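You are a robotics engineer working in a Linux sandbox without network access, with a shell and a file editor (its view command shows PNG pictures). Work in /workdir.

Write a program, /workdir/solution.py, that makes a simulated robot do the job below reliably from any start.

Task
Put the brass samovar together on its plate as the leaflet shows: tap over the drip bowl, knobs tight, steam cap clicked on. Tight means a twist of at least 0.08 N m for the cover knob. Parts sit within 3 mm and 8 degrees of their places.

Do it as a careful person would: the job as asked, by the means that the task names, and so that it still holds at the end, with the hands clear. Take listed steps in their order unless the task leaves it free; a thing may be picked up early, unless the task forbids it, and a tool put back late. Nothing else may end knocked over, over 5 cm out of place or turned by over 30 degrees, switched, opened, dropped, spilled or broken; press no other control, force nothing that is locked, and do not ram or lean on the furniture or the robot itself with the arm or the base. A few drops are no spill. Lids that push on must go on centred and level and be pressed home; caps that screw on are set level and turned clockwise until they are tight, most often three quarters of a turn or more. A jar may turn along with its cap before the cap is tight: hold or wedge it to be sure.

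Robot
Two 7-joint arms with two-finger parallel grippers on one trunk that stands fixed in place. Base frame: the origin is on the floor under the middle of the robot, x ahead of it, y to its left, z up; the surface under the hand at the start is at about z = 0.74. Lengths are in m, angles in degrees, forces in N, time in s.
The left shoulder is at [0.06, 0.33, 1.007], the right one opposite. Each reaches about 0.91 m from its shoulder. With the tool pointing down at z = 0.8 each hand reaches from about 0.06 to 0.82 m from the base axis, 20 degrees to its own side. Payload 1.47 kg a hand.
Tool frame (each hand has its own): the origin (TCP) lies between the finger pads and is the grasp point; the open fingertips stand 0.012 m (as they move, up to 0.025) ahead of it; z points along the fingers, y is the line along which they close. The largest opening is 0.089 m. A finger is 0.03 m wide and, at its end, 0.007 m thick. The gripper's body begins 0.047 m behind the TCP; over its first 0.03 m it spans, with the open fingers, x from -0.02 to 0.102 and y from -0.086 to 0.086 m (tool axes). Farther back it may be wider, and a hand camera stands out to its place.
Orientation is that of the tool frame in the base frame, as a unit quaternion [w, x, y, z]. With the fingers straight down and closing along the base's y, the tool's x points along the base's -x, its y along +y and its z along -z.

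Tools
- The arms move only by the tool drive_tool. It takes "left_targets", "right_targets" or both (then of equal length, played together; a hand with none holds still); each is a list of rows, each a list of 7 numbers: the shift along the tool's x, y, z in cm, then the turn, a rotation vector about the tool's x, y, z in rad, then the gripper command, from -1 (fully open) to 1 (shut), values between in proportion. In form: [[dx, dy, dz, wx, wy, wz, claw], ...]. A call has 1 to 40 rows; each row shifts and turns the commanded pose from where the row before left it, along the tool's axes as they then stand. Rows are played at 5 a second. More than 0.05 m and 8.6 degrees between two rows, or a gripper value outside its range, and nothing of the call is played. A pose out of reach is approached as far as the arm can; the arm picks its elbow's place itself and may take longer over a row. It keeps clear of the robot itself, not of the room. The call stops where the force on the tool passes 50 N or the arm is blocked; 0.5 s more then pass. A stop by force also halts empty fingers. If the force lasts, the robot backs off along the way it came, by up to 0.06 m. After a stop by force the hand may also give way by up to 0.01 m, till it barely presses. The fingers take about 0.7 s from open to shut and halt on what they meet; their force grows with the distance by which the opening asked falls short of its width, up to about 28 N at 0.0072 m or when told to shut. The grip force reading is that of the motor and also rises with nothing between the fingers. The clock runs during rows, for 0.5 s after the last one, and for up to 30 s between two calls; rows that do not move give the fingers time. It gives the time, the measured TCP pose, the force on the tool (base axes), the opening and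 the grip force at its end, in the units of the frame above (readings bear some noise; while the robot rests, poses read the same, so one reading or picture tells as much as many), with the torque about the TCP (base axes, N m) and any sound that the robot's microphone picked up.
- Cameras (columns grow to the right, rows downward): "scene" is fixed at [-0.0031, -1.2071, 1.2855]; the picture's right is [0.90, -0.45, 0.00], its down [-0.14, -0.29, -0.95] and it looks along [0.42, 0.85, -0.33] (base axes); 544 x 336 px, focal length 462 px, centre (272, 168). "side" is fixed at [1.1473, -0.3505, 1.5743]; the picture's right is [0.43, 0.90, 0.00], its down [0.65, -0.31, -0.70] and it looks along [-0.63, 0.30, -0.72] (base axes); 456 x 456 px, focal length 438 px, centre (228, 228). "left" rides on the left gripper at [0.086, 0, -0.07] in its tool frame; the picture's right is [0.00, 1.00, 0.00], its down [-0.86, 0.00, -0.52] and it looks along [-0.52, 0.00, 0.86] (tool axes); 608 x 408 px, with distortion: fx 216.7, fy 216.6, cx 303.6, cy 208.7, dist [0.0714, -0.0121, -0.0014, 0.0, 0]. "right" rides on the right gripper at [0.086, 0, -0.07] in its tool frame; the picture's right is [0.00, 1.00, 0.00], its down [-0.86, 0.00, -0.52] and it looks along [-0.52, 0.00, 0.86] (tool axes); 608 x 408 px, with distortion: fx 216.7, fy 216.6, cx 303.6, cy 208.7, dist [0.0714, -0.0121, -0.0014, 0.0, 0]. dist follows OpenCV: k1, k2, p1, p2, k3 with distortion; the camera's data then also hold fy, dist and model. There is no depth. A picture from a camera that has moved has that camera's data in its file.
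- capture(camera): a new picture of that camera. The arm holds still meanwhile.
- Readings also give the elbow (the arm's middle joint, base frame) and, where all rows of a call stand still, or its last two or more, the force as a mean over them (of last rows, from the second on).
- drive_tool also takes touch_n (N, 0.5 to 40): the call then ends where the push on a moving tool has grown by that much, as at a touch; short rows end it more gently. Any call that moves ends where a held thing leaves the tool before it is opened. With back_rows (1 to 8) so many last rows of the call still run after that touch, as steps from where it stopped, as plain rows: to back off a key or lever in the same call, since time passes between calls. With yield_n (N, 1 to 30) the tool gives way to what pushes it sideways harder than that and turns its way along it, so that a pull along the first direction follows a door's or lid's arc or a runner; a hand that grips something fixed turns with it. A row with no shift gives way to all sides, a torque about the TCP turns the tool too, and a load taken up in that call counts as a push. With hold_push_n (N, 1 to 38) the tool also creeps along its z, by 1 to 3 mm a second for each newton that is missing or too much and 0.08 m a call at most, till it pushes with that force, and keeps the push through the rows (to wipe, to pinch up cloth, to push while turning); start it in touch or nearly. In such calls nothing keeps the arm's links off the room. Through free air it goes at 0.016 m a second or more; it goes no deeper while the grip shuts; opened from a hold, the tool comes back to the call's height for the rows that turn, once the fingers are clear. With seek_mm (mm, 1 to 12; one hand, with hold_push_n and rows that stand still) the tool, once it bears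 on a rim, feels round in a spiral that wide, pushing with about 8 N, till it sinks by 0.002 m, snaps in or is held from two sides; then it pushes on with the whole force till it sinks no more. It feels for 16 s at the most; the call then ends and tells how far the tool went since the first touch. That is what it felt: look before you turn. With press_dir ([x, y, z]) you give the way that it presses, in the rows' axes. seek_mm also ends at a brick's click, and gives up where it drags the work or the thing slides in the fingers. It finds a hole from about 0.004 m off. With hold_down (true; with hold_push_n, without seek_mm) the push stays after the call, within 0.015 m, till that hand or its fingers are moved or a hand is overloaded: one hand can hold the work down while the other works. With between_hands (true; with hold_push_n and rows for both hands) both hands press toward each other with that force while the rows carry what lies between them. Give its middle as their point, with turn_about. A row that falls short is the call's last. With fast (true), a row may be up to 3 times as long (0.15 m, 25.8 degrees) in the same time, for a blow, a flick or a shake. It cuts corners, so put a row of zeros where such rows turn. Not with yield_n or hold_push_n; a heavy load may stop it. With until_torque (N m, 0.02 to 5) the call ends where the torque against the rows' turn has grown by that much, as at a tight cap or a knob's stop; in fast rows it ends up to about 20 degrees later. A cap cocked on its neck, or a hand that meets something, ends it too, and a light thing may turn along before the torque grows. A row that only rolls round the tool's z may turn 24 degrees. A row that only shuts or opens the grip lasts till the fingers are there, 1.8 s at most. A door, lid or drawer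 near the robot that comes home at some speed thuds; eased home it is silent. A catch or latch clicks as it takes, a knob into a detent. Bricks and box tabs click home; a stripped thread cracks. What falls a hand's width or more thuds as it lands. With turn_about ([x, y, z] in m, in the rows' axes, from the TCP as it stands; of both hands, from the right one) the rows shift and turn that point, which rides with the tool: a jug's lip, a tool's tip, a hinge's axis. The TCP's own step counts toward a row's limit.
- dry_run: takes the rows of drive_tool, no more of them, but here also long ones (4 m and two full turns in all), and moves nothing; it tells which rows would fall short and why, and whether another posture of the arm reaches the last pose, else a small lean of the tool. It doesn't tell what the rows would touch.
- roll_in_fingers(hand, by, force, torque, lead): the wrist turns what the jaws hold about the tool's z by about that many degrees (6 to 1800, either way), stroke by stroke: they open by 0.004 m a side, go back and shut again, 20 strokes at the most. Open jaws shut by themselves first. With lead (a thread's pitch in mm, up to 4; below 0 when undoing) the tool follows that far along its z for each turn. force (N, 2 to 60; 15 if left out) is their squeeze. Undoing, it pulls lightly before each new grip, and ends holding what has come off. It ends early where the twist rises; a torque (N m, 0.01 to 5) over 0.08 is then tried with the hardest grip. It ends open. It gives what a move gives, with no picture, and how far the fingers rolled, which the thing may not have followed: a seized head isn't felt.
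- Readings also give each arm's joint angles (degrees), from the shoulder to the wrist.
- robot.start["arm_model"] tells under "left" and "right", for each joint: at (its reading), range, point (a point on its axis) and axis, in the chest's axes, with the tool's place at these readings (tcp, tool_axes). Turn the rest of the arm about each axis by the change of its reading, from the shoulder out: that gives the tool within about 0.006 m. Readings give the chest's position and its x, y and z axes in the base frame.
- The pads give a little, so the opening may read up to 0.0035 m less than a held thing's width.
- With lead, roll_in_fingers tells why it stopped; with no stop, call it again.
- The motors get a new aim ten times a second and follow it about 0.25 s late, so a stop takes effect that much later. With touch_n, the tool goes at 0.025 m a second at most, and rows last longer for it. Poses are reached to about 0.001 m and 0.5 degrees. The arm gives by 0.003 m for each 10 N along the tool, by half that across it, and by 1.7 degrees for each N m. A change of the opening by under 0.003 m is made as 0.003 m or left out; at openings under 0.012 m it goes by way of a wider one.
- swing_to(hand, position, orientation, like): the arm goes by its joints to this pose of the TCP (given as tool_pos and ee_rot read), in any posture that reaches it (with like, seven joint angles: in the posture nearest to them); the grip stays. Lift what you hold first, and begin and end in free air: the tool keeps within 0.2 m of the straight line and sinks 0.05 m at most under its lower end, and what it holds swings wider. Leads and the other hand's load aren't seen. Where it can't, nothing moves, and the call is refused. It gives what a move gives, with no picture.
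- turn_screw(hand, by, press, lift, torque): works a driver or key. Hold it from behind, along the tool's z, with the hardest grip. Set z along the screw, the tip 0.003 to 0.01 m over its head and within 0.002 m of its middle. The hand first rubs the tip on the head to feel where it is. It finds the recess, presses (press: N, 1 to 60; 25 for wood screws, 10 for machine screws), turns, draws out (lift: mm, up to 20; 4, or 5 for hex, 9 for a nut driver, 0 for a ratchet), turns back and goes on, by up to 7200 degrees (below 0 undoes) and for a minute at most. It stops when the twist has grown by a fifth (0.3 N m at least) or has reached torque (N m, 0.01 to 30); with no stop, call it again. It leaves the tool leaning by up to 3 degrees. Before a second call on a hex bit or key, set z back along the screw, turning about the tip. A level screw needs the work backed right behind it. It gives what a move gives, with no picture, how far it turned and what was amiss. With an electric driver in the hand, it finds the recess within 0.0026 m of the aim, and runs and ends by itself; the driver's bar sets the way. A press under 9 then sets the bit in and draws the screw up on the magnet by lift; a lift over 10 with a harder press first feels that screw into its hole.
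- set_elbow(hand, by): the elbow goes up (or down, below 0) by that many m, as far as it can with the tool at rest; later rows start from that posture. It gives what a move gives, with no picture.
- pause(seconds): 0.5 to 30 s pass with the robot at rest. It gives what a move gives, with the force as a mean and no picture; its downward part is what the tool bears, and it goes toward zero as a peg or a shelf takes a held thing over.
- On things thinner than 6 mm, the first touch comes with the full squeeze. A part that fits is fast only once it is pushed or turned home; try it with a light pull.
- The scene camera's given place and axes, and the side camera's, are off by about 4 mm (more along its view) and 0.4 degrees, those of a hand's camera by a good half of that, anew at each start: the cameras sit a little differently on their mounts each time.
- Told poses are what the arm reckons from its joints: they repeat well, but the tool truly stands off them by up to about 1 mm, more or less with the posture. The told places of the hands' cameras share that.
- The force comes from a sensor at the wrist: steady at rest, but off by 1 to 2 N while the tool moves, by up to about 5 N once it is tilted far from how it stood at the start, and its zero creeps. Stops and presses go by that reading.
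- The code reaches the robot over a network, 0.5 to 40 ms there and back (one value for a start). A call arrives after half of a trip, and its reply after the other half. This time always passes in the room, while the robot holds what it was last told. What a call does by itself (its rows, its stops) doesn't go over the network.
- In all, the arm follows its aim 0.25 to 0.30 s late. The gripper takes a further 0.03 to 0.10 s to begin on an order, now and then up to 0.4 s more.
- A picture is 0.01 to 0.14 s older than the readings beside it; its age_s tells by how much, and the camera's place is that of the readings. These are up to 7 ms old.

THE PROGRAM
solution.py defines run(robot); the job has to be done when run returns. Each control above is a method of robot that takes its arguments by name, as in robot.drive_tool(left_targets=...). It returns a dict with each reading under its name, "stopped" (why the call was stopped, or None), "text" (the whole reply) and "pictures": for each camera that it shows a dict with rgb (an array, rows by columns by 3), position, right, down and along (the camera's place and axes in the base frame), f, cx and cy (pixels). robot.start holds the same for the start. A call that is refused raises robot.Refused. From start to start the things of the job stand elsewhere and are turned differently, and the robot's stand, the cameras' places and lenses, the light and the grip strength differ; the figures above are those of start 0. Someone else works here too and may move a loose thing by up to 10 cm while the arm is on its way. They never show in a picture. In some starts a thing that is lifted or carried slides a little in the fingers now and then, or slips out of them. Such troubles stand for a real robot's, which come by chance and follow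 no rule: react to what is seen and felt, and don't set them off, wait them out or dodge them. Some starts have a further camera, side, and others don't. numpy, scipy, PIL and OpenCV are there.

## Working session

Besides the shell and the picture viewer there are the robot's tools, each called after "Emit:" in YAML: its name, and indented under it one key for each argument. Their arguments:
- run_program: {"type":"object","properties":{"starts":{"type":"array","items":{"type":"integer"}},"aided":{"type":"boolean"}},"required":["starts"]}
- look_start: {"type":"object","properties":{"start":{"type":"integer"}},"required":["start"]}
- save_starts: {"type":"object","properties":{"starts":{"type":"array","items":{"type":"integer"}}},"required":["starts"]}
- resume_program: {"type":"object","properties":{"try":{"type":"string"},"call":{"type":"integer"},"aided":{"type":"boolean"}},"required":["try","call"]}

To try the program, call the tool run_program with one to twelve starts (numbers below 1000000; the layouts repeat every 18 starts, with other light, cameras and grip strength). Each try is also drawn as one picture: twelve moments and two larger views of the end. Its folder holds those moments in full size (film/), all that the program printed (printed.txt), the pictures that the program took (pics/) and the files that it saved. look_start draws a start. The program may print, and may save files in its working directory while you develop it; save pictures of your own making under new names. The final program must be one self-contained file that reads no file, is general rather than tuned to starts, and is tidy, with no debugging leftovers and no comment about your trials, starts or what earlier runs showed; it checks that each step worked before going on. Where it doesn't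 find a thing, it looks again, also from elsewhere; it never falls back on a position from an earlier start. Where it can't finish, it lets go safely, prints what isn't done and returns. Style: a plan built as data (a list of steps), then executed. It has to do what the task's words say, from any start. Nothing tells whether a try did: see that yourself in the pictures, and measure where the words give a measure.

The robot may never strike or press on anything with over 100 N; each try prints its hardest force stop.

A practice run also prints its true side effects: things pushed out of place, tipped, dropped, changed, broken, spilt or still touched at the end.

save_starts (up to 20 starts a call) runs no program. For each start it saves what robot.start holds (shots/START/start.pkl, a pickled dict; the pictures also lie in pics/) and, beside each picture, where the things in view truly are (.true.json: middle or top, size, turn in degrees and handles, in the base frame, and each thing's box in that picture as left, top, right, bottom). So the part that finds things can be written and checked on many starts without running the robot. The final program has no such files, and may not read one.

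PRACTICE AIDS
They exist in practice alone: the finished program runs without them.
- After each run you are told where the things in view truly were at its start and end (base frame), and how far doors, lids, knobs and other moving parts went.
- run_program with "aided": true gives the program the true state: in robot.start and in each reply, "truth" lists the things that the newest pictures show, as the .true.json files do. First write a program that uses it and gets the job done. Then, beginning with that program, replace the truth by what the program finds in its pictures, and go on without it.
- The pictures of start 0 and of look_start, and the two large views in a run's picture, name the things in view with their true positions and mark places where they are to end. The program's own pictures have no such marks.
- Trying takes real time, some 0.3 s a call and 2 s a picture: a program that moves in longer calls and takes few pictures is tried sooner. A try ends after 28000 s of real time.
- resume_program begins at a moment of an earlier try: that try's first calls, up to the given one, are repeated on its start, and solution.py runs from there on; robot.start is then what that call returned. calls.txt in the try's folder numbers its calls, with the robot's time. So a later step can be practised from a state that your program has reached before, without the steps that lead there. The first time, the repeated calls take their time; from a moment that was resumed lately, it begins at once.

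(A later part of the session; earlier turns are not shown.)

```bash
cd /workdir; cat src/a_geometry.py src/b_parts.py src/c_hand.py
```

```text
from contextlib import suppress
from dataclasses import dataclass
from functools import cache, cached_property
from itertools import product

import cv2
import numpy as np
from scipy import ndimage
from scipy.linalg import block_diag
from scipy.sparse.csgraph import dijkstra
from scipy.spatial import cKDTree
from scipy.spatial.distance import cdist
from scipy.spatial.transform import Rotation

# ---------------------------------------------------------------- poses (4 x 4, metres)

MM = 0.001
X, Y, Z = np.eye(3)


def unit(v):
    v = np.asarray(v, float)
    return v / np.maximum(np.linalg.norm(v, axis=-1, keepdims=True), 1e-12)


def pose(rotation=None, place=(0, 0, 0)):
    T = np.eye(4)
    if rotation is not None:
        T[:3, :3] = rotation
    T[:3, 3] = place
    return T


def shift(*v):
    return pose(None, v if len(v) == 3 else v[0])


def spin(vector, about=(0, 0, 0)):
    R = cv2.Rodrigues(np.asarray(vector, float))[0]
    return pose(R, np.asarray(about) - R @ about)


def turn(axis, degrees, about=(0, 0, 0)):
    return spin(unit(axis) * np.radians(degrees), about)


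def inverse(T):
    return np.linalg.inv(T)


def apply(T, points):
    return np.asarray(points) @ T[:3, :3].T + T[:3, 3]


def apply_each(poses, points):
    return points @ poses[:, :3, :3].transpose(0, 2, 1) + poses[:, None, :3, 3]


def frame(y, z, place):
    """The pose with this z axis and, as nearly as can be, this y axis."""
    x = unit(np.cross(y, z))
    return pose(np.array([x, np.cross(unit(z), x), unit(z)]).T, place)


def rotation_vector(T):
    return Rotation.from_matrix(T[..., :3, :3]).as_rotvec()


def angle_between(A, B):
    cosine = (np.sum(A[..., :3, :3] * B[..., :3, :3], axis=(-1, -2)) - 1) / 2
    return np.degrees(np.arccos(np.clip(cosine, -1, 1)))


def distance(A, B):
    return np.linalg.norm(A[..., :3, 3] - B[..., :3, 3], axis=-1)


def tilt_of(T):
    return np.degrees(np.arccos(np.clip(T[2, 2], -1, 1)))


def heading(v):
    return np.degrees(np.arctan2(v[1], v[0]))


def wrap(degrees, period=360):
    return (degrees + period / 2) % period - period / 2


def align(a, b, about=(0, 0, 0)):
    """The shortest turn that takes direction a to direction b."""
    a, b = unit(a), unit(b)
    axis = np.cross(a, b)
    if np.linalg.norm(axis) < 1e-9:
        axis = np.cross(a, X if abs(a[0]) < 0.9 else Y)
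    return spin(unit(axis) * np.arccos(np.clip(a @ b, -1, 1)), about)


def between(A, B, count):
    """count poses on the straight way from A to B, B included."""
    part = np.arange(1, count + 1)[:, None] / count
    out = np.tile(np.eye(4), (count, 1, 1))
    out[:, :3, :3] = A[:3, :3] @ Rotation.from_rotvec(part * rotation_vector(inverse(A) @ B)).as_matrix()
    out[:, :3, 3] = A[:3, 3] + part * (B[:3, 3] - A[:3, 3])
    return out


# ---------------------------------------------------------------- solids (given in millimetres)

class Solid:
    """An outline that is turned about z (no span) or drawn out along z (span), placed in a part."""

    def __init__(self, colour, outline, span=None, frame=None):
        self.colour = colour
        self.outline = np.array(outline, float) * MM
        self.span = None if span is None else np.array(span, float) * MM
        self.frame = np.eye(4) if frame is None else frame
        self.sides = np.roll(self.outline, -1, 0) - self.outline
        self.lengths = np.linalg.norm(self.sides, axis=1)
        area = np.sum(self.outline[:, 0] * self.sides[:, 1] - self.outline[:, 1] * self.sides[:, 0])
        self.normals = np.sign(area) * unit(self.sides[:, ::-1] * [1, -1])
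        self.sharp = np.sum(self.normals * np.roll(self.normals, 1, 0), 1) < np.cos(np.radians(33))

    def points(self, side, along, third):
        """Points at a share along a side; third is the angle round z or the share of the span."""
        a, b = (self.outline[side] + self.sides[side] * along[:, None]).T
        if self.span is None:
            return apply(self.frame, np.stack([a * np.cos(third), a * np.sin(third), b], 1))
        return apply(self.frame, np.stack([a, b, self.span[0] + third * np.diff(self.span)], 1))

    @staticmethod
    def divide(lengths, spacing):
        """For stretches of these lengths: which stretch each sample lies on, and where on it."""
        counts = np.floor(lengths / spacing + 0.6).astype(int)
        which = np.repeat(np.arange(len(counts)), counts)
        return which, (np.arange(len(which)) - (np.cumsum(counts) - counts)[which] + 0.5) / counts[which]

    def edge_samples(self, eye, spacing):
        """Creases and outlines as seen from eye: rows of side, along, third and the way they run."""
        eye = apply(inverse(self.frame), eye)
        a, b = self.outline.T
        found = []
        if self.span is None:
            radial, axial = self.normals.T
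            with np.errstate(all='ignore'):
                cosine = (radial * a + axial * (b - eye[2])) / (radial * np.hypot(eye[0], eye[1]))
            side, share = self.divide(2 * np.pi * a, spacing)
            toward = eye[0] * np.cos(share * 2 * np.pi) + eye[1] * np.sin(share * 2 * np.pi) - a[side]
            facing = [radial[s] * toward + axial[s] * (eye[2] - b[side]) > 0 for s in (side, side - 1)]
            keep = self.sharp[side] | (facing[0] != facing[1])
            found.append((side[keep], 0 * share[keep], share[keep] * 2 * np.pi, 1))
            side, share = self.divide(self.lengths * (abs(cosine) < 1) * (a + np.roll(a, -1) > 0), spacing)
            for sign in (-1, 1):
                found.append((side, share, np.arctan2(eye[1], eye[0]) + sign * np.arccos(cosine[side]), 0))
        else:
            side, share = self.divide(self.lengths, spacing)
            found += [(side, share, 0 * share + end, 0) for end in (0, 1)]
            side, share = self.divide(abs(np.diff(self.span)) * self.sharp, spacing)
            found.append((side, 0 * share, share, 1))
        return [np.concatenate([np.broadcast_to(f[k], f[0].shape) for f in found]) for k in range(4)]

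    def edges(self, eye, spacing):
        side, along, third, way = self.edge_samples(eye, spacing)
        points = self.points(side, along, third)
        return points, unit(self.points(side, along + 1e-3 * (1 - way), third + 1e-3 * way) - points)

    def surface(self, spacing):
        side, along = self.divide(np.maximum(self.lengths, spacing), spacing)
        side, along = np.r_[side, np.arange(len(self.sides))], np.r_[along, 0 * self.lengths]
        if self.span is None:
            radius = self.outline[side, 0] + self.sides[side, 0] * along
            which, share = self.divide(np.maximum(2 * np.pi * radius, spacing * (radius > 0)), spacing)
            return self.points(side[which], along[which], share * 2 * np.pi)
        shares = np.linspace(0, 1, int(abs(np.diff(self.span)[0]) / spacing) + 2)
        return np.concatenate([self.points(side, along, 0 * along + share) for share in shares])

    @cached_property
    def corners(self):
        """Points whose convex hull is that of the solid."""
        thirds = np.arange(24) * np.pi / 12 if self.span is None else (0.0, 1.0)
        side, third = np.array(list(product(range(len(self.sides)), thirds))).T
        return self.points(side.astype(int), 0 * side, third)

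    def outline_distance(self, a, b):
        nearest, inside = np.full(a.shape, np.inf), np.zeros(a.shape, bool)
        for (a0, b0), (da, db) in zip(self.outline, self.sides):
            if db:
                inside ^= ((b0 > b) != (b0 + db > b)) & (a < a0 + (b - b0) * da / db)
            if self.span is not None or a0 or da:
                t = np.clip(((a - a0) * da + (b - b0) * db) / (da * da + db * db + 1e-18), 0, 1)
                nearest = np.minimum(nearest, np.hypot(a - a0 - t * da, b - b0 - t * db))
        return np.where(inside, -nearest, nearest)

    def distance(self, points):
        p = apply(inverse(self.frame), points)
        if self.span is None:
            return self.outline_distance(np.hypot(p[..., 0], p[..., 1]), p[..., 2])
        flat = self.outline_distance(p[..., 0], p[..., 1])
        ends = abs(p[..., 2] - self.span.mean()) - abs(np.diff(self.span)[0]) / 2
        return np.minimum(np.maximum(flat, ends), 0) + np.hypot(np.maximum(flat, 0), np.maximum(ends, 0))


def placed(x=0, y=0, z=0, axis=Z):
    return shift(x * MM, y * MM, z * MM) @ align(Z, axis)


def box(colour, xs, ys, zs, frame=None):
    return Solid(colour, [(xs[0], ys[0]), (xs[1], ys[0]), (xs[1], ys[1]), (xs[0], ys[1])], zs, frame)


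def rod(colour, radius, start, end, bore=0):
    way = np.subtract(end, start)
    length = np.linalg.norm(way)
    return Solid(colour, [(bore, 0), (radius, 0), (radius, length), (bore, length)], None, placed(*start, way))


class Shape:
    """A union of solids with a tabulated signed distance."""

    MARGIN = 0.008

    def __init__(self, *solids):
        self.solids = solids
        corners = np.concatenate([s.corners for s in solids])
        self.low, self.high = corners.min(0), corners.max(0)
        self.middle = (self.low + self.high) / 2
        self.radius = np.linalg.norm(corners - self.middle, axis=1).max()
        self.cell = max(0.0005, np.prod(self.high - self.low + 2 * self.MARGIN) ** (1 / 3) / 105)
        self.origin = self.low - self.MARGIN

    @cached_property
    def table(self):
        axes = [np.arange(a, b + self.MARGIN + self.cell, self.cell) for a, b in zip(self.origin, self.high)]
        table = np.full([len(a) for a in axes], np.inf, np.float32)
        for solid in self.solids:
            corners = solid.corners
            reach = 3 * self.MARGIN
            first = np.maximum((corners.min(0) - reach - self.origin) // self.cell, 0).astype(int)
            last = ((corners.max(0) + reach - self.origin) // self.cell + 2).astype(int)
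            for i in range(first[0], min(last[0], len(table)), 16):
                cut = (slice(i, min(i + 16, last[0])), slice(first[1], last[1]), slice(first[2], last[2]))
                grid = np.stack(np.meshgrid(*[a[c] for a, c in zip(axes, cut)], indexing='ij'), -1)
                table[cut] = np.minimum(table[cut], solid.distance(grid))
        far = (ndimage.distance_transform_edt(table > self.cell) * self.cell).astype(np.float32)
        return np.where(table < 3 * self.MARGIN, table, far)

    def distance(self, points, smooth=True):
        """Signed distance of points (part frame) from the surface."""
        index = (np.asarray(points) - self.origin) / self.cell
        inside = np.clip(index, 0, np.array(self.table.shape) - 1)
        outside = np.sqrt(np.sum((index - inside) ** 2, -1)) * self.cell
        if smooth:
            value = ndimage.map_coordinates(self.table, np.moveaxis(inside, -1, 0), order=1)
        else:
            value = self.table[tuple(np.moveaxis((inside + 0.5).astype(int), -1, 0))]
        return np.where(outside > 0, np.sqrt(value ** 2 + outside * (outside + 2 * self.MARGIN)), value)

    def skin(self, spacing):
        """Points spread over the surface, and the solid that each belongs to."""
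        sets = [s.surface(spacing) for s in self.solids]
        points = np.concatenate(sets)
        owner = np.repeat(np.arange(len(sets)), [len(s) for s in sets])
        keep = self.distance(points) > -0.0006
        return points[keep], owner[keep]

    def hides(self, points, eye):
        """Which of the points (part frame) the shape hides from eye."""
        rays = unit(eye - points)
        offset = points - self.middle
        along = -np.sum(offset * rays, 1)
        half = np.sqrt(np.maximum(along ** 2 - np.sum(offset ** 2, 1) + self.radius ** 2, 0))
        run = np.maximum(along - half, 1.5 * self.cell)
        end = np.minimum(along + half, np.linalg.norm(eye - points, axis=1))
        hidden = np.zeros(len(points), bool)
        live = np.flatnonzero(run < end)
        stride = np.arange(6) * 1.5 * self.cell
        while len(live):
            ahead = self.distance(points[live, None] + rays[live, None] * (run[live, None] + stride)[..., None])
            hidden[live] = ahead.min(1) < -0.25 * self.cell
            run[live] += stride[-1] + np.maximum(ahead[:, -1], stride[1])
            live = live[~hidden[live] & (run[live] < end[live])]
        return hidden

    def boldness(self, points, ways, eye):
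        """How clearly these edges should show from eye: fully on the silhouette, less so within it."""
        rays = unit(points - eye)
        aside = unit(np.cross(rays, ways)) * 2.5 * self.cell
        behind = points + rays * 2 * self.radius
        inner = self.hides(np.r_[behind + aside, behind - aside], eye).reshape(2, -1).all(0)
        return np.where(inner, 0.2 if self.radius < 0.02 else 0.5, 1.0)

    def edges(self, eye, spacing, which=slice(None)):
        """The edges of these solids that are seen from eye (part frame): points and directions."""
        found = [s.edges(eye, spacing) for s in self.solids[which]]
        points, ways = (np.concatenate([f[k] for f in found]) for k in (0, 1))
        keep = ~self.hides(points, eye) & (self.distance(points) > -0.4 * self.cell)
        return points[keep], ways[keep]
# ---------------------------------------------------------------- the parts (millimetres)
# Each stands on its origin as it does in the finished samovar, whose tap points along -x.

FLAT_IN_YZ = pose(np.array([[0, 0, 1], [1, 0, 0], [0, 1, 0.0]]))
FLAT_IN_XZ = pose(np.array([[1, 0, 0], [0, 0, -1], [0, 1, 0.0]]))


def mirrored(half):
    return half + [(a, -b) for a, b in half[::-1]]


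def rods(colour, radius, corners):
    return [rod(colour, radius, a, b) for a, b in zip(corners, corners[1:])]


def side_socket(frame):
    walls = [((-11.5, 11.5), (68.3, 71)), ((-11.5, 11.5), (59, 62.7)),
             ((-11.5, -9.3), (62.7, 68.3)), ((9.3, 11.5), (62.7, 68.3))]
    return [box('brass', xs, ys, (85.4, 106), frame) for xs, ys in walls]


PLATE = Shape(
    Solid('steel', mirrored([(69.6, 14.5), (59.2, 42), (40.2, 63.5), (17, 76.3), (-10.9, 80.9), (-39.3, 76.4),
                             (-130.1, 50.8), (-144.5, 42.9), (-158.7, 26.9), (-165.4, 9.5)]), (0, 3.6)),
    rod('steel', 49.4, (0, 0, 3.6), (0, 0, 7.7), 46.4), rod('steel', 26.3, (-110, 0, 3.6), (-110, 0, 7.7), 22.5))
FOOT = Shape(Solid('brass', [(0, 0), (45, 0), (45, 7.6), (33, 13), (24, 19.7), (24, 36), (27, 50), (21.9, 50),
                             (20.6, 48.4), (20.6, 37), (0, 37)]))
BOWL = Shape(Solid('brass', [(0, 0), (21.4, 0), (21.4, 5), (19, 8), (36, 20), (36, 34), (32.8, 34), (32.8, 22.3),
                             (19, 7), (0, 7)]))
TANK = Shape(
    Solid('brass', [(0, 0), (20, 0), (20, 12), (27, 12), (44, 23), (54.3, 35.4), (59.8, 54.8), (59.8, 125), (57, 125),
                    (57, 55), (51, 36), (41, 27), (29, 23.7), (22, 23.7), (20.7, 22.4), (20.7, 14), (0, 14)]),
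    *side_socket(turn(Z, 0)), *side_socket(turn(Z, 180)),
    rod('brass', 5.8, (-56, 0, 44.7), (-80, 0, 44.7)), rod('brass', 9.4, (-89, 0, 35.7), (-89, 0, 57.7), 6.6),
    *rods('brass', 3.9, [(-98, 0, 45.2), (-109.4, 0, 42.7), (-112.3, 0, 28.3)]))
HANDLE = Shape(
    Solid('brass', [(-1.7, 0), (1.7, 0), (1.7, 21.6), (16, 21.8), (16, 25.4), (-1.7, 25.4)], (-7.7, 7.7), FLAT_IN_XZ),
    Solid('black', [(0, -25), (4.4, -25), (6.6, -22.9), (6.6, 22.9), (4.4, 25), (0, 25)], None, placed(20.7, 0, 26.6, Y)))
LEVER = Shape(
    Solid('brass', [(0, 0), (4.9, 0), (4.9, 17.8), (8, 17.8), (8, 21.3), (0, 21.3)]),
    Solid('brass', [(3, 20.5), (14.9, 33), (11, 44), (0, 50), (-11, 44), (-14.9, 33), (-3, 20.5)], (-2.7, 2.7), FLAT_IN_YZ))
TUBE = Shape(rod('copper', 20, (0, 0, 0), (0, 0, 140), 18.3))
COVER = Shape(
    Solid('brass', [(20.4, 7.5), (52, 5), (52, 0), (56.3, 0), (56.3, 5), (61, 5), (61, 8), (24.7, 10.5), (24.7, 23),
                    (20.4, 23)]),
    rod('steel', 2.4, (0, 46.5, 9), (0, 46.5, 20.3)), rod('steel', 2.4, (0, -46.5, 9), (0, -46.5, 20.3)),
    rod('brass', 4.9, (-43.3, 0, 9), (-43.3, 0, 17.1)))
CAP = Shape(Solid('steel', [(0, 9), (5.3, 9), (5.3, 1.5), (6.3, 0), (8.5, 0), (8.5, 16), (2.9, 21), (0, 21)]))
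KNOB = Shape(Solid('black', [(0, 12), (3.3, 12), (3.3, 0), (6.3, 0), (6.3, 12.2), (10.5, 15.9), (10.5, 25.8),
                             (6.8, 30), (0, 30)]))
CROWN = Shape(Solid('brass', [(20.5, 0), (24, 0), (24, 11.4), (30, 23.2), (30, 36), (27.7, 36), (26.5, 34.5),
                              (26.5, 26), (16.8, 26), (16.8, 12), (20.5, 12)]))
POT = Shape(
    Solid('white', [(0, 0), (25.5, 0), (25.5, 6), (31.4, 13), (37, 20), (40, 27), (41, 34), (40.6, 40), (38.6, 45.5),
                    (33.4, 52), (25.6, 58.5), (19.9, 58.5), (34, 45), (37, 34), (32, 20), (22, 9), (0, 9)]),
    rod('blue', 25.6, (0, 0, 58.5), (0, 0, 68), 19.9), rod('blue', 41.3, (0, 0, 31), (0, 0, 37), 39),
    *rods('white', 5, [(0, 39, 28.2), (0, 53.7, 36.5), (0, 62.1, 59.1)]),
    *rods('white', 4, [(0, -34, 50), (0, -56, 52), (0, -64, 42), (0, -57, 31), (0, -39, 25)]))
LID = Shape(Solid('white', [(0, 0), (19, 0), (19, 7), (24, 7), (24, 10), (7, 16.1), (0, 16.1)]),
            Solid('blue', [(0, 16.1), (6.1, 16.1), (7.4, 27.8), (3.9, 31), (0, 31)]))
BOARD = Shape(box('wood', (-170, 170), (-440, 440), (-12, 0)),
              box('wood', (-13, 13), (384, 394), (0, 19)), box('wood', (-13, 13), (-394, -384), (0, 19)),
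              rod('wood', 16.5, (100, 380, 0), (100, 380, 15)), rod('wood', 11, (-100, 380, 0), (-100, 380, 17)),
              rod('wood', 26, (85, 217, 0), (85, 217, 9), 21))
LEAFLET = Shape(Solid('white', [(-96, 0), (96, 0), (56, 265)], (-210, 210), FLAT_IN_XZ))
PAD = Shape(box('black', (-15, 15), (0, 7.3), (-12, 0)), box('black', (-15.5, 15.5), (0, 13), (-45, -11)),
            box('black', (-10, 10), (1, 24), (-70, -45)))


@dataclass(eq=False)
class Kind:
    """A sort of thing. cue: the colour that gives it away; turns: how many alike ways it has about its z (0: any);
    tilts: the leans about its y in which it may lie; body: so many of its first solids are round about z."""
    name: str
    shape: Shape
    cue: str
    turns: int
    tilts: tuple = (0,)
    body: int = 0

    @cached_property
    def core(self):
        """The same without what sticks out from its round body."""
        if not self.body:
            return self
        return Kind(self.name, Shape(*self.shape.solids[:self.body]), self.cue, 0, self.tilts)

    @cached_property
    def skin(self):
        return self.shape.skin(max(0.004, self.shape.radius / 7))[0]

    @cached_property
    def rests(self):
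        """The orientations in which to look for it."""
        found = []
        for tilt in self.tilts:
            period = 360 if tilt % 180 else 360 // (self.turns or 360)
            found += [turn(Z, yaw) @ turn(Y, tilt) for yaw in range(0, period, 15)]
        return np.array(found)

    @cached_property
    def symmetries(self):
        return np.array([turn(Z, angle) for angle in range(0, 360, 360 // (self.turns or 24))])

    @cache
    def outline(self, number):
        """Forty-eight of its edge points and their directions, as seen from this one of the COMPASS directions."""
        eye = self.shape.middle + COMPASS[number] * (0.25 + self.shape.radius)
        points, ways = self.shape.edges(eye, self.shape.radius / 14)
        length = np.linalg.norm(np.cross(ways, COMPASS[number]), axis=1) * self.shape.boldness(points, ways, eye)
        chosen = np.searchsorted(np.cumsum(length), (np.arange(48) + 0.5) / 48 * length.sum())
        return points[chosen], ways[chosen]


def spread_directions(count):
    height = 1 - (2 * np.arange(count) + 1) / count
    angle = np.arange(count) * np.pi * (3 - np.sqrt(5))
    width = np.sqrt(1 - height ** 2)
    return np.stack([width * np.cos(angle), width * np.sin(angle), height], 1)


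COMPASS = spread_directions(200)


@dataclass(eq=False)
class Thing:
    name: str
    kind: Kind
    at: np.ndarray = None

    @property
    def middle(self):
        return apply(self.at, self.kind.shape.middle)


KINDS = {kind.name: kind for kind in (
    Kind('board', BOARD, 'wood', 1),
    Kind('leaflet', LEAFLET, 'white', 1),
    Kind('pad', PAD, 'black', 1),
    Kind('plate', PLATE, 'steel', 1),
    Kind('foot', FOOT, 'brass', 0, (0, 113, 180)),
    Kind('bowl', BOWL, 'brass', 0, (0, 30, 180)),
    Kind('tank', TANK, 'brass', 1, (0, 43, 90), 1),
    Kind('handle', HANDLE, 'black', 1, (0, 22, 43, 63, 90, 120, 145, 160, 200, 270, 325)),
    Kind('lever', LEVER, 'brass', 2, (0, 85)),
    Kind('tube', TUBE, 'copper', 0, (0, 90)),
    Kind('cover', COVER, 'brass', 1, (0, 160), 1),
    Kind('cap', CAP, 'steel', 0, (0, 90, 130)),
    Kind('knob', KNOB, 'black', 0, (0, 70, 90, 130, 180)),
    Kind('crown', CROWN, 'brass', 0, (0, 29, 80, 180)),
    Kind('pot', POT, 'blue', 1, (0, 45, 100), 3),
    Kind('lid', LID, 'blue', 0, (0, 25, 130)))}
# ---------------------------------------------------------------- the hand and the arm

OPEN = 0.0889
DOWN = pose(np.diag([-1.0, 1.0, -1.0]))


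def fingertip(gap):
    """How far the fingertips stand ahead of the TCP at this opening."""
    return np.sqrt(0.055 ** 2 - (0.035465 - (OPEN - gap) / 2) ** 2) - 0.030


def balls(rows):
    """Rows of x, y, z and radius, from millimetres."""
    return np.array(rows, float) * MM


# One finger: y counts from its pad, z from its tip.
FINGER = balls([(x, y, z, 1.5) for y, z in ((1.5, -1.5), (5.8, -1.5), (5.8, -6.5)) for x in np.linspace(-13.5, 13.5, 7)]
               + [(x, y, z, 1.5) for y, zs in ((1.5, range(-7, -44, -6)), (11.5, range(-12, -44, -7)))
                  for z in zs for x in np.linspace(-13.5, 13.5, 5)])
HAND_BODY = balls([(x, y, -59, 13) for x in (-15, 15) for y in range(-40, 41, 16)]
                  + [(0, y, z, r) for y in (-22, 22) for z, r in ((-78, 33), (-100, 36), (-125, 36))]
                  + [(0, 0, -150, 45), (0, 0, -175, 54), (-43, 0, -91, 25), (-43, 0, -109, 25), (96, 0, -84, 27),
                     (72, 0, -100, 14), (55, 0, -110, 14)])
HAND_BULK = balls([(0, -45, -10, 30), (0, 45, -10, 30), (0, 0, -80, 55), (96, 0, -84, 27), (-43, 0, -100, 25)])


@cache
def hand_balls(gap):
    """Balls that stand for the hand at this opening (tool frame); the fingers' come first."""
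    neck = np.array([0, gap / 2 + 0.012, fingertip(gap) - 0.053, 0.012])
    corner = np.array([0, 0.042 + 0.405 * gap, -0.04 - 0.35 * gap, 0.012])
    links = np.r_[np.linspace(neck, corner, 4), [(corner + (0, 0.045, -0.088, 0.012)) / 2]]
    finger = FINGER + (0, gap / 2, fingertip(gap), 0)
    return np.r_[finger, finger * (1, -1, 1, 1), links, links * (1, -1, 1, 1), HAND_BODY]


class Chain:
    """The kinematics of one arm in the base frame; joint angles in degrees, in batches."""

    EASY = np.array([0, 10, 0, 80, 0, 55, 0.0])
    SCOPE = np.array([110, 90, 55, 110, 150, 110, 400.0])
    MARGIN = 8

    def __init__(self, model, chest):
        self.zero = np.array(model['at'])
        self.low, self.high = np.array(model['range']).T
        self.high[3] = min(self.high[3], 157)
        self.points = apply(chest, model['point'])
        self.axes = unit(np.array(model['axis']) @ chest[:3, :3].T)
        self.tool = chest @ pose(Rotation.from_matrix(np.transpose(model['tool_axes'])).as_matrix(), model['tcp'])
        self.skew = np.cross(np.eye(3), self.axes[:, None])
        spread = np.array([110, 70, 45, 68, 165, 100, 0])
        self.seeds = self.EASY + np.random.default_rng(0).uniform(-1, 1, (12000, 7)) * spread
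        self.seed_tools = np.concatenate([self.forward(part)[0] for part in np.split(self.seeds, 12)])
        self.seed_tree = cKDTree(self.features(self.seed_tools))

    @staticmethod
    def features(tools):
        return np.c_[tools[:, :3, 3] - 0.2 * tools[:, :3, 2], 0.2 * tools[:, :3, 2]]

    def forward(self, joints):
        """Tool poses, and the points and axes of all joints."""
        angles = np.radians(joints - self.zero)[..., None, None]
        links = np.zeros((len(joints), 7, 4, 4))
        links[..., :3, :3] = np.eye(3) + np.sin(angles) * self.skew + (1 - np.cos(angles)) * (self.skew @ self.skew)
        links[..., :3, 3] = self.points - np.einsum('njab,jb->nja', links[..., :3, :3], self.points)
        links[..., 3, 3] = 1
        for j in range(1, 7):
            links[:, j] = links[:, j - 1] @ links[:, j]
        points = np.einsum('njab,jb->nja', links[..., :3, :3], self.points) + links[..., :3, 3]
        return links[:, 6] @ self.tool, points, np.einsum('njab,jb->nja', links[..., :3, :3], self.axes)

    def step(self, joints, targets, damping=1e-4, wish=0):
        """The joint motion toward the targets that is nearest to wish; how far off they are; the arm's agility."""
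        tools, points, axes = self.forward(joints)
        relative = targets[:, :3, :3] @ tools[:, :3, :3].transpose(0, 2, 1)
        axis = relative[:, (2, 0, 1), (1, 2, 0)] - relative[:, (1, 2, 0), (2, 0, 1)]
        angle = np.radians(angle_between(targets, tools))[:, None]
        error = np.c_[targets[:, :3, 3] - tools[:, :3, 3], 0.2 * unit(axis) * angle]
        slopes = np.concatenate([np.cross(axes, tools[:, None, :3, 3] - points), 0.2 * axes], 2)
        normal = np.linalg.inv(slopes.transpose(0, 2, 1) @ slopes + damping * np.eye(6))
        wish = np.radians(wish + 0 * joints)
        motion = wish + (slopes @ normal @ (error - np.einsum('nj,njk->nk', wish, slopes))[..., None])[..., 0]
        return np.degrees(motion), np.linalg.norm(error, axis=1), np.trace(normal, axis1=1, axis2=2) ** -0.5

    def crowding(self, joints):
        """How far each joint has gone into the last 30 degrees of its range, with the sign of that end."""
        return np.maximum(joints - self.high + 30, 0) + np.minimum(joints - self.low - 30, 0)

    def strain(self, joints):
        return np.sum(((joints - self.EASY) / self.SCOPE) ** 2 + (self.crowding(joints) / 25) ** 2, -1)

    def follow(self, joints, targets, rounds=4):
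        """Move to nearby targets as the robot itself does; tells too where that goes well."""
        for _ in range(rounds):
            motion, miss, agility = self.step(joints, targets)
            joints = joints + motion * np.minimum(1, 15 / np.maximum(abs(motion).max(1, keepdims=True), 1e-9))
        inside = np.all((joints > self.low + self.MARGIN) & (joints < self.high - self.MARGIN), 1)
        return joints, inside & (miss < 0.001) & (agility > 0.025)

    def solve(self, targets, tries=3):
        """Easy postures for the targets: the joints, and the number of the target that each reaches."""
        nearest = self.seed_tree.query(self.features(targets), tries)[1].ravel()
        which = np.repeat(np.arange(len(targets)), tries)
        targets, joints = targets[which], self.seeds[nearest]
        roll = inverse(self.seed_tools[nearest]) @ targets
        sense = np.sign(self.axes[6] @ self.tool[:3, 2])
        joints[:, 6] += sense * np.degrees(np.arctan2(roll[:, 1, 0] - roll[:, 0, 1], roll[:, 0, 0] + roll[:, 1, 1]))
        for _ in range(10):
            joints = wrap(joints)
            wish = -1200 * (joints - self.EASY) / self.SCOPE ** 2 - 0.5 * self.crowding(joints)
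            motion = self.step(joints, targets, 1e-3, wish)[0]
            joints = joints + motion * np.minimum(1, 30 / np.maximum(abs(motion).max(1, keepdims=True), 1e-9))
        joints, good = self.follow(wrap(joints), targets, 3)
        return joints[good], which[good]

    LIMB_RADII = np.array([85] * 5 + [85, 75, 65, 60, 58, 58, 60, 55]) * MM

    def limbs(self, joints):
        """Tool poses and the middles of balls along the upper arm (five), forearm and wrist."""
        tools, points, axes = self.forward(joints)
        shoulder, elbow, wrist = points[:, 1], points[:, 3], points[:, 5]
        bend = wrist + axes[:, 4] * np.sum((elbow - wrist) * axes[:, 4], 1, keepdims=True) * 0.8
        corner = tools[:, :3, 3] - 0.245 * tools[:, :3, 2]
        middles = np.r_[np.linspace(shoulder, elbow, 5), [(elbow + bend) / 2], np.linspace(bend, wrist, 5),
                        [corner, corner + 0.04 * tools[:, :3, 2]]]
        return tools, middles.transpose(1, 0, 2)
```

```bash
cd /workdir; cat src/d_views.py src/e_room.py
```

```text
# ---------------------------------------------------------------- pictures

def sample(image, pixels):
    """Bilinear values of an image at pixel positions (..., 2)."""
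    flat = (pixels.reshape(-1, 2) - 0.5).astype(np.float32)
    flat = np.concatenate([flat, np.zeros((1024 - len(flat) % 1024, 2), np.float32)]).reshape(-1, 1024, 2)
    values = cv2.remap(image, flat, None, cv2.INTER_LINEAR, borderMode=cv2.BORDER_REPLICATE)
    return values.reshape(-1, *image.shape[2:])[:pixels.size // 2].reshape(*pixels.shape[:-1], *image.shape[2:])


def fill_hull(mask, pixels, margin):
    hull = cv2.convexHull(pixels.astype(np.int32))
    cv2.fillConvexPoly(mask, hull, 0)
    cv2.polylines(mask, [hull], True, 0, margin)


def in_sight(eye, points, things, balls):
    """Which points neither these things nor these balls (rows of x, y, z, radius) hide from eye."""
    rays, ranges = unit(points - eye), np.linalg.norm(points - eye, axis=1)
    middles = balls[:, :3] - eye
    along = np.clip(rays @ middles.T, 0, ranges[:, None])
    seen = np.all(np.sum(middles ** 2, 1) - 2 * along * (rays @ middles.T) + along ** 2 > balls[:, 3] ** 2, 1)
    for thing in things:
        along = np.clip(rays @ (thing.middle - eye), 0, ranges)
        near = seen & (np.linalg.norm(eye + rays * along[:, None] - thing.middle, axis=1) < thing.kind.shape.radius)
        if near.any():
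            back = inverse(thing.at)
            seen[near] = ~thing.kind.shape.hides(apply(back, points[near]), apply(back, eye))
    return seen


def ramp(value, start, end):
    return np.clip((value - start) / (end - start), 0, 1)


@dataclass
class Camera:
    """What is learnt about a hand's camera: where it sits in the tool frame, and how it shows the board's wood."""
    mount: np.ndarray
    wood: tuple = (210, 180, 150)


class View:
    """A picture with its camera's pose and lens. free masks what the camera's own hand leaves to be seen;
    fingers and balls stand for the other arm."""

    def __init__(self, picture, camera, tool):
        self.rgb = np.ascontiguousarray(picture['rgb'][..., :3])
        self.focal = np.array([picture['f'], picture.get('fy', picture['f'])])
        self.centre = np.array([picture['cx'], picture['cy']])
        self.lens = picture.get('dist', np.zeros(5))
        self.camera, self.tool, self.eye = camera, tool, tool @ camera.mount
        self.free = np.zeros(self.rgb.shape[:2], np.uint8)
        self.free[3:-3, 3:-3] = 1
        self.fingers, self.balls = [], np.zeros((0, 4))
        self.grains, self.tints = {}, {}

    def tint(self, colour):
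        """How much each pixel looks like this colour, from 0 to 100. Steel is whatever stands out in grey."""
        if colour not in self.tints:
            smooth = cv2.GaussianBlur(self.rgb, (0, 0), 0.8)
            tones = np.log((smooth + np.float32(12)) / (np.float32(self.camera.wood) + 12))
            warm, yellow, light = tones[..., 0] - tones[..., 1], tones[..., 1] - tones[..., 2], tones.mean(2)
            around = cv2.resize(cv2.medianBlur(smooth[::4, ::4], 21), self.free.shape[::-1])
            odd = np.log((smooth + np.float32(12)) / (around + np.float32(12)))
            share = {
                'brass': lambda: np.maximum(ramp(yellow, 0.3, 0.7), ramp(odd.mean(2), 0.05, 0.15) * ramp(yellow, -0.1, 0)),
                'copper': lambda: ramp(warm - 0.12 * yellow, 0.25, 0.4),
                'black': lambda: ramp(odd.mean(2), -0.25, -0.7) * ramp(yellow, 0.9, 0.5),
                'blue': lambda: ramp(yellow, -0.22, -0.38),
                'white': lambda: ramp(yellow, -0.03, -0.1) * ramp(warm - 0.2 * light, -0.19, -0.14) * ramp(light, -0.6, -0.3),
                'steel': lambda: ramp(abs(odd).max(2), 0.1, 0.25) * ramp(yellow, 0.2, 0.05) * ramp(light, -1, -0.6)}[colour]()
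            self.tints[colour] = np.uint8(100 * share)
        return self.tints[colour]

    def project(self, points):
        p = (points - self.eye[:3, 3]) @ self.eye[:3, :3]
        depth = np.maximum(p[..., 2], 1e-4)
        x, y = p[..., 0] / depth, p[..., 1] / depth
        k1, k2, p1, p2, k3 = self.lens
        r2 = np.minimum(x * x + y * y, 3.5)
        gain = 1 + r2 * (k1 + r2 * (k2 + r2 * k3))
        u = x * gain + 2 * p1 * x * y + p2 * (r2 + 2 * x * x)
        v = y * gain + 2 * p2 * x * y + p1 * (r2 + 2 * y * y)
        return np.clip(np.stack([u, v], -1) * self.focal + self.centre, -3000, 3000)

    def shows(self, pixels):
        rows, columns = self.free.shape
        return self.free[np.clip(pixels[..., 1], 0, rows - 1).astype(int),
                         np.clip(pixels[..., 0], 0, columns - 1).astype(int)] > 0

    def sees(self, points, things=()):
        """Which points lie in the picture and are not hidden by the arms or by these things."""
        seen = self.shows(self.project(points))
        seen[seen] = in_sight(self.eye[:3, 3], points[seen], (*self.fingers, *things), self.balls)
        return seen

    def grain(self, blur):
        """The strength and doubled angle of the edges at each pixel, as two numbers of up to 100."""
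        if blur not in self.grains:
            smooth = cv2.GaussianBlur(self.rgb.astype(np.float32), (0, 0), 0.7 + 0.3 * blur)
            level = cv2.GaussianBlur(smooth.mean(2), (0, 0), 2) + 30
            across, down = (cv2.Sobel(smooth, -1, k, 1 - k) / (8 * level[..., None]) for k in (1, 0))
            tensor = np.dstack([(across ** 2 - down ** 2).sum(2), (2 * across * down).sum(2)])
            tensor /= np.linalg.norm(tensor, axis=2, keepdims=True) + (0.06 / (1 + 0.3 * blur)) ** 2
            if blur:
                tensor = cv2.GaussianBlur(tensor, (0, 0), 0.7 * blur)
            self.grains[blur] = np.round(100 * tensor).astype(np.int8).reshape(-1, 2).T.copy()
        return self.grains[blur]

    @cached_property
    def bustle(self):
        """How thickly edges lie about each pixel, from 0 to 100."""
        strength = np.hypot(*self.grain(0).astype(np.float32)).reshape(self.free.shape)
        return np.uint8(100 * ramp(cv2.GaussianBlur(strength, (0, 0), 2), 10, 40))

    def agreement(self, pixels, normals, blur):
        """How well the picture's edges at these pixels run across these normals, from -1 to 1."""
        columns = self.free.shape[1]
        index = pixels[..., 1].astype(np.int32) * columns + pixels[..., 0].astype(np.int32)
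        upright, slanted = (plane.take(index, mode='clip') for plane in self.grain(blur))
        a, b = normals.T.astype(np.float32)
        return upright * ((a * a - b * b) / 100) + slanted * (a * b / 50)

    def normals(self, points, ways):
        pixels = self.project(points)
        return pixels, unit(self.project(points + ways * 1e-4) - pixels)[..., ::-1] * [1, -1]

    def pixel_size(self, point):
        return np.linalg.norm(point - self.eye[:3, 3]) / self.focal[0]

    def edge_frames(self, points, ways):
        """Pixels, normals in the picture, and how far each edge moves along its normal per metre."""
        pixels = self.project(points)
        slopes = (self.project(points[:, None] + np.eye(3) * 1e-4) - pixels[:, None]) / 1e-4
        normals = unit(np.einsum('nk,nkj->nj', ways, slopes))[:, ::-1] * [1, -1]
        return pixels, normals, np.einsum('nkj,nj->nk', slopes, normals)

    def edge_peaks(self, pixels, normals, reach):
        """Along each normal, the four strongest steps in colour: their offsets and strengths (0 to 1)."""
        offsets = np.arange(-reach - 1.5, reach + 1.6, 0.5)
        across = normals[:, ::-1] * [1, -1]
        grid = pixels[:, None] + normals[:, None] * offsets[:, None]
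        profile = sum(sample(self.rgb, grid + across[:, None] * k).astype(np.float32) for k in (-1, 0, 1)) / 3
        step = np.linalg.norm(profile[:, 3:] - profile[:, :-3], axis=2)
        level = (profile[:, 3:] + profile[:, :-3]).mean(2) / 2 + 40
        left, mid, right = step[:, :-2], step[:, 1:-1], step[:, 2:]
        contrast = np.where((mid > left) & (mid >= right), mid / level[:, 1:-1], 0)
        place = offsets[1:-4] + 0.75 + 0.25 * (left - right) / np.minimum(left - 2 * mid + right, -1e-3)
        best = np.argsort(-contrast, 1)[:, :4]
        contrast = np.take_along_axis(contrast, best, 1) ** 2
        return np.where(contrast > 0, np.take_along_axis(place, best, 1), 0), contrast / (contrast + 0.15 ** 2)


def mask_hand(view, gap):
    """Mask the fingers, links and palm of the hand that carries the camera."""
    links = hand_balls(gap)[2 * len(FINGER):][:5]
    for side in (view.tool, view.tool @ turn(Z, 180)):
        for solid in PAD.solids:
            fill_hull(view.free, view.project(apply(side @ shift(0, gap / 2, fingertip(gap)), solid.corners)), 4)
        fill_hull(view.free, view.project(apply(side, (links[:, None, :3] + 0.017 * COMPASS[::8]).reshape(-1, 3))), 4)
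    view.free[372:] = 0


def belief(place=0.02, angle=20.0, axes=np.eye(3), lever=(0, 0, 0)):
    """The spread of a pose (m and degrees, along these axes) as a covariance; lever leads from the pivot to its middle."""
    spread, carry = np.zeros((6, 6)), np.eye(6)
    spread[:3, :3] = axes * np.square(place) @ axes.T
    spread[3:, 3:] = axes * np.square(np.radians(angle)) @ axes.T
    carry[:3, 3:] = np.cross(np.eye(3), lever).T
    return carry @ spread @ carry.T


def solve_edges(slopes, offsets, strengths, prior, drift, blur):
    """Robust least squares: the change that moves model edges onto the steps found near them."""
    change = np.zeros(slopes.shape[1])
    for width in (blur, blur, blur * 0.7, blur * 0.5, blur * 0.5):
        miss = offsets - (slopes @ change)[:, None]
        weights = strengths * np.exp(-0.5 * (miss / width) ** 2)
        weights /= np.maximum(weights.sum(1, keepdims=True), 1)
        normal = (slopes.T * weights.sum(1)) @ slopes
        change += np.linalg.solve(normal + prior, slopes.T @ (weights * miss).sum(1) - prior @ (drift + change))
    miss = offsets - (slopes @ change)[:, None]
    return change, (strengths * np.exp(-0.5 * (miss / 0.8) ** 2)).max(1), normal


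MOUNT = pose(np.array([[0, -0.85595, -0.51706], [1, 0, 0], [0, -0.51706, 0.85595]]), (0.0855, 0, -0.07))

# The outline of an open finger as its hand's camera sees it: from, to (mm; y counts from the pad), samples.
FINGER_OUTLINE = [((12, 0, 11.56), (-11, 0, 11.56), 12), ((-14.54, 0, 7), (-14.54, 0, -25), 24),
                  ((15, 2, 11.2), (15, 5, 11.2), 6), ((15, 7.31, 9), (15, 7.31, -3), 12),
                  ((15, 8.3, -8), (15, 8.3, -24), 16)]


def calibrate_mount(pictures):
    """Where a hand's camera truly sits in the tool frame, from the open fingers in its pictures."""
    lines = [(np.linspace(a, b, n) * MM + Y * OPEN / 2) * [1, side, 1] for a, b, n in FINGER_OUTLINE for side in (-1, 1)]
    points = np.concatenate(lines)
    ways = np.concatenate([np.tile(unit(line[-1] - line[0]), (len(line), 1)) for line in lines])
    views = [View(picture, Camera(MOUNT), np.eye(4)) for picture in pictures]
    prior = np.linalg.inv(belief((0.0012, 0.0012, 0.003), 0.15, MOUNT[:3, :3])) * 0.3 * len(views)

    def settle(offset):
        drift = np.r_[MOUNT[:3, :3] @ offset * MM, 0, 0, 0]
        for reach, blur in ((7, 4), (5, 3), (4, 2), (3, 1.5), (3, 1), (3, 1)):
            rows = []
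            for view in views:
                view.eye = shift(drift[:3]) @ spin(drift[3:], MOUNT[:3, 3]) @ MOUNT
                pixels, normals, slopes = view.edge_frames(points, ways)
                offsets, strengths = view.edge_peaks(pixels, normals, reach)
                rows.append((-np.c_[slopes, np.cross(points - view.eye[:3, 3], slopes)], offsets, strengths ** 3))
            change, support, _ = solve_edges(*map(np.concatenate, zip(*rows)), prior, drift, blur)
            drift += change
        return support.mean(), shift(drift[:3]) @ spin(drift[3:], MOUNT[:3, 3]) @ MOUNT

    return max(map(settle, product((-2, 0, 2), (-1.5, 1.5), (-4.5, 0, 4.5))), key=lambda found: found[0])[1]
# ---------------------------------------------------------------- keeping clear

FAR = 0.04


class Setback(Exception):
    """A move or a check did not come out as meant."""


class Refusal(Setback):
    """The robot declined a move."""


class Room:
    """The table, the counter on its left, the robot's mast and the things whose places are known.
    clutter is how high things that are not yet known may stand."""

    def __init__(self):
        self.table = 0.74
        self.clutter = 0.16
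        self.counter = 0.52
        self.things = []

    def known(self, but=None):
        """The things whose places are known, apart from one and from stand-ins of it."""
        return [t for t in self.things if t.at is not None and (but is None or t.name != but.name)]

    def drop(self, thing):
        """How far a thing is from what would bear it; below 0 where it overlaps that."""
        skin = apply(thing.at, thing.kind.skin)[None]
        return self.clearance(skin, np.zeros(skin.shape[1]), [t for t in self.things if t.name == thing.name])[0]

    def floors(self, place, reach):
        """The heights at which something near this place may rest."""
        around = np.array([(x, y, 0) for x in (-1, 1) for y in (-1, 1)]) * (reach + 0.01) + (*place[:2], self.table + 0.008)
        on_board = self.clearance(around[:, None], np.zeros(1)) < 0
        return sorted({self.table + 0.012 * on for on in on_board})

    def clearance(self, middles, radii, skip=()):
        """For each set of balls (sets, balls, 3), its least distance from anything, up to FAR."""
        x, y, z = np.moveaxis(middles, -1, 0)
        fixed = np.minimum(np.minimum(z - self.table - self.clutter, np.hypot(x, y) - 0.05), np.maximum(self.counter - y, z - 1.25))
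        least = np.minimum((fixed - radii).min(1), FAR)
        low, high = (np.stack([pick(axis, 1) for axis in (x, y, z)], 1) for pick in (np.min, np.max))
        for thing in self.things:
            if thing.at is None or thing in skip:
                continue
            shape = thing.kind.shape
            half = (shape.high - shape.low) / 2
            reach = abs(thing.at[:3, :3]) @ half + FAR + radii.max()
            rows = np.flatnonzero(np.all((high > thing.middle - reach) & (low < thing.middle + reach), 1))
            if len(rows):
                local = apply(inverse(thing.at), middles[rows])
                i, j = np.nonzero(np.maximum.reduce(list((abs(local - shape.middle) - half).T)).T < FAR + radii)
                np.minimum.at(least, rows[i], shape.distance(local[i, j]) - radii[j])
        return least

    def hand_room(self, tools, gap, skip=()):
        """The hand's clearance at these poses; its fingers may come nearer to things than the rest of it."""
        hand, fingers = hand_balls(round(gap, 3)), 2 * len(FINGER)
        least = np.zeros(len(tools))
        for first in range(0, len(tools), 300):
            middles = apply_each(tools[first:first + 300], hand[:, :3])
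            least[first:first + 300] = np.minimum(self.clearance(middles[:, :fingers], hand[:fingers, 3], skip),
                                                  self.clearance(middles[:, fingers:], hand[fingers:, 3], skip) / 3)
        return least


def ball_clearance(middles, radii, others):
    """For each set of balls, its least distance from the other balls (rows of x, y, z, radius), up to FAR."""
    least = np.full(len(middles), FAR)
    centres = middles.mean(1)
    spans = np.sqrt(np.einsum('nkj->nk', (middles - centres[:, None]) ** 2).max(1)) + radii.max()
    near = cdist(centres, others[:, :3]) - others[:, 3] < spans[:, None] + FAR
    for row in np.flatnonzero(near.any(1)):
        balls = others[near[row]]
        least[row] = min(((cdist(middles[row], balls[:, :3]) - balls[:, 3]).min(1) - radii).min(), FAR)
    return least
```

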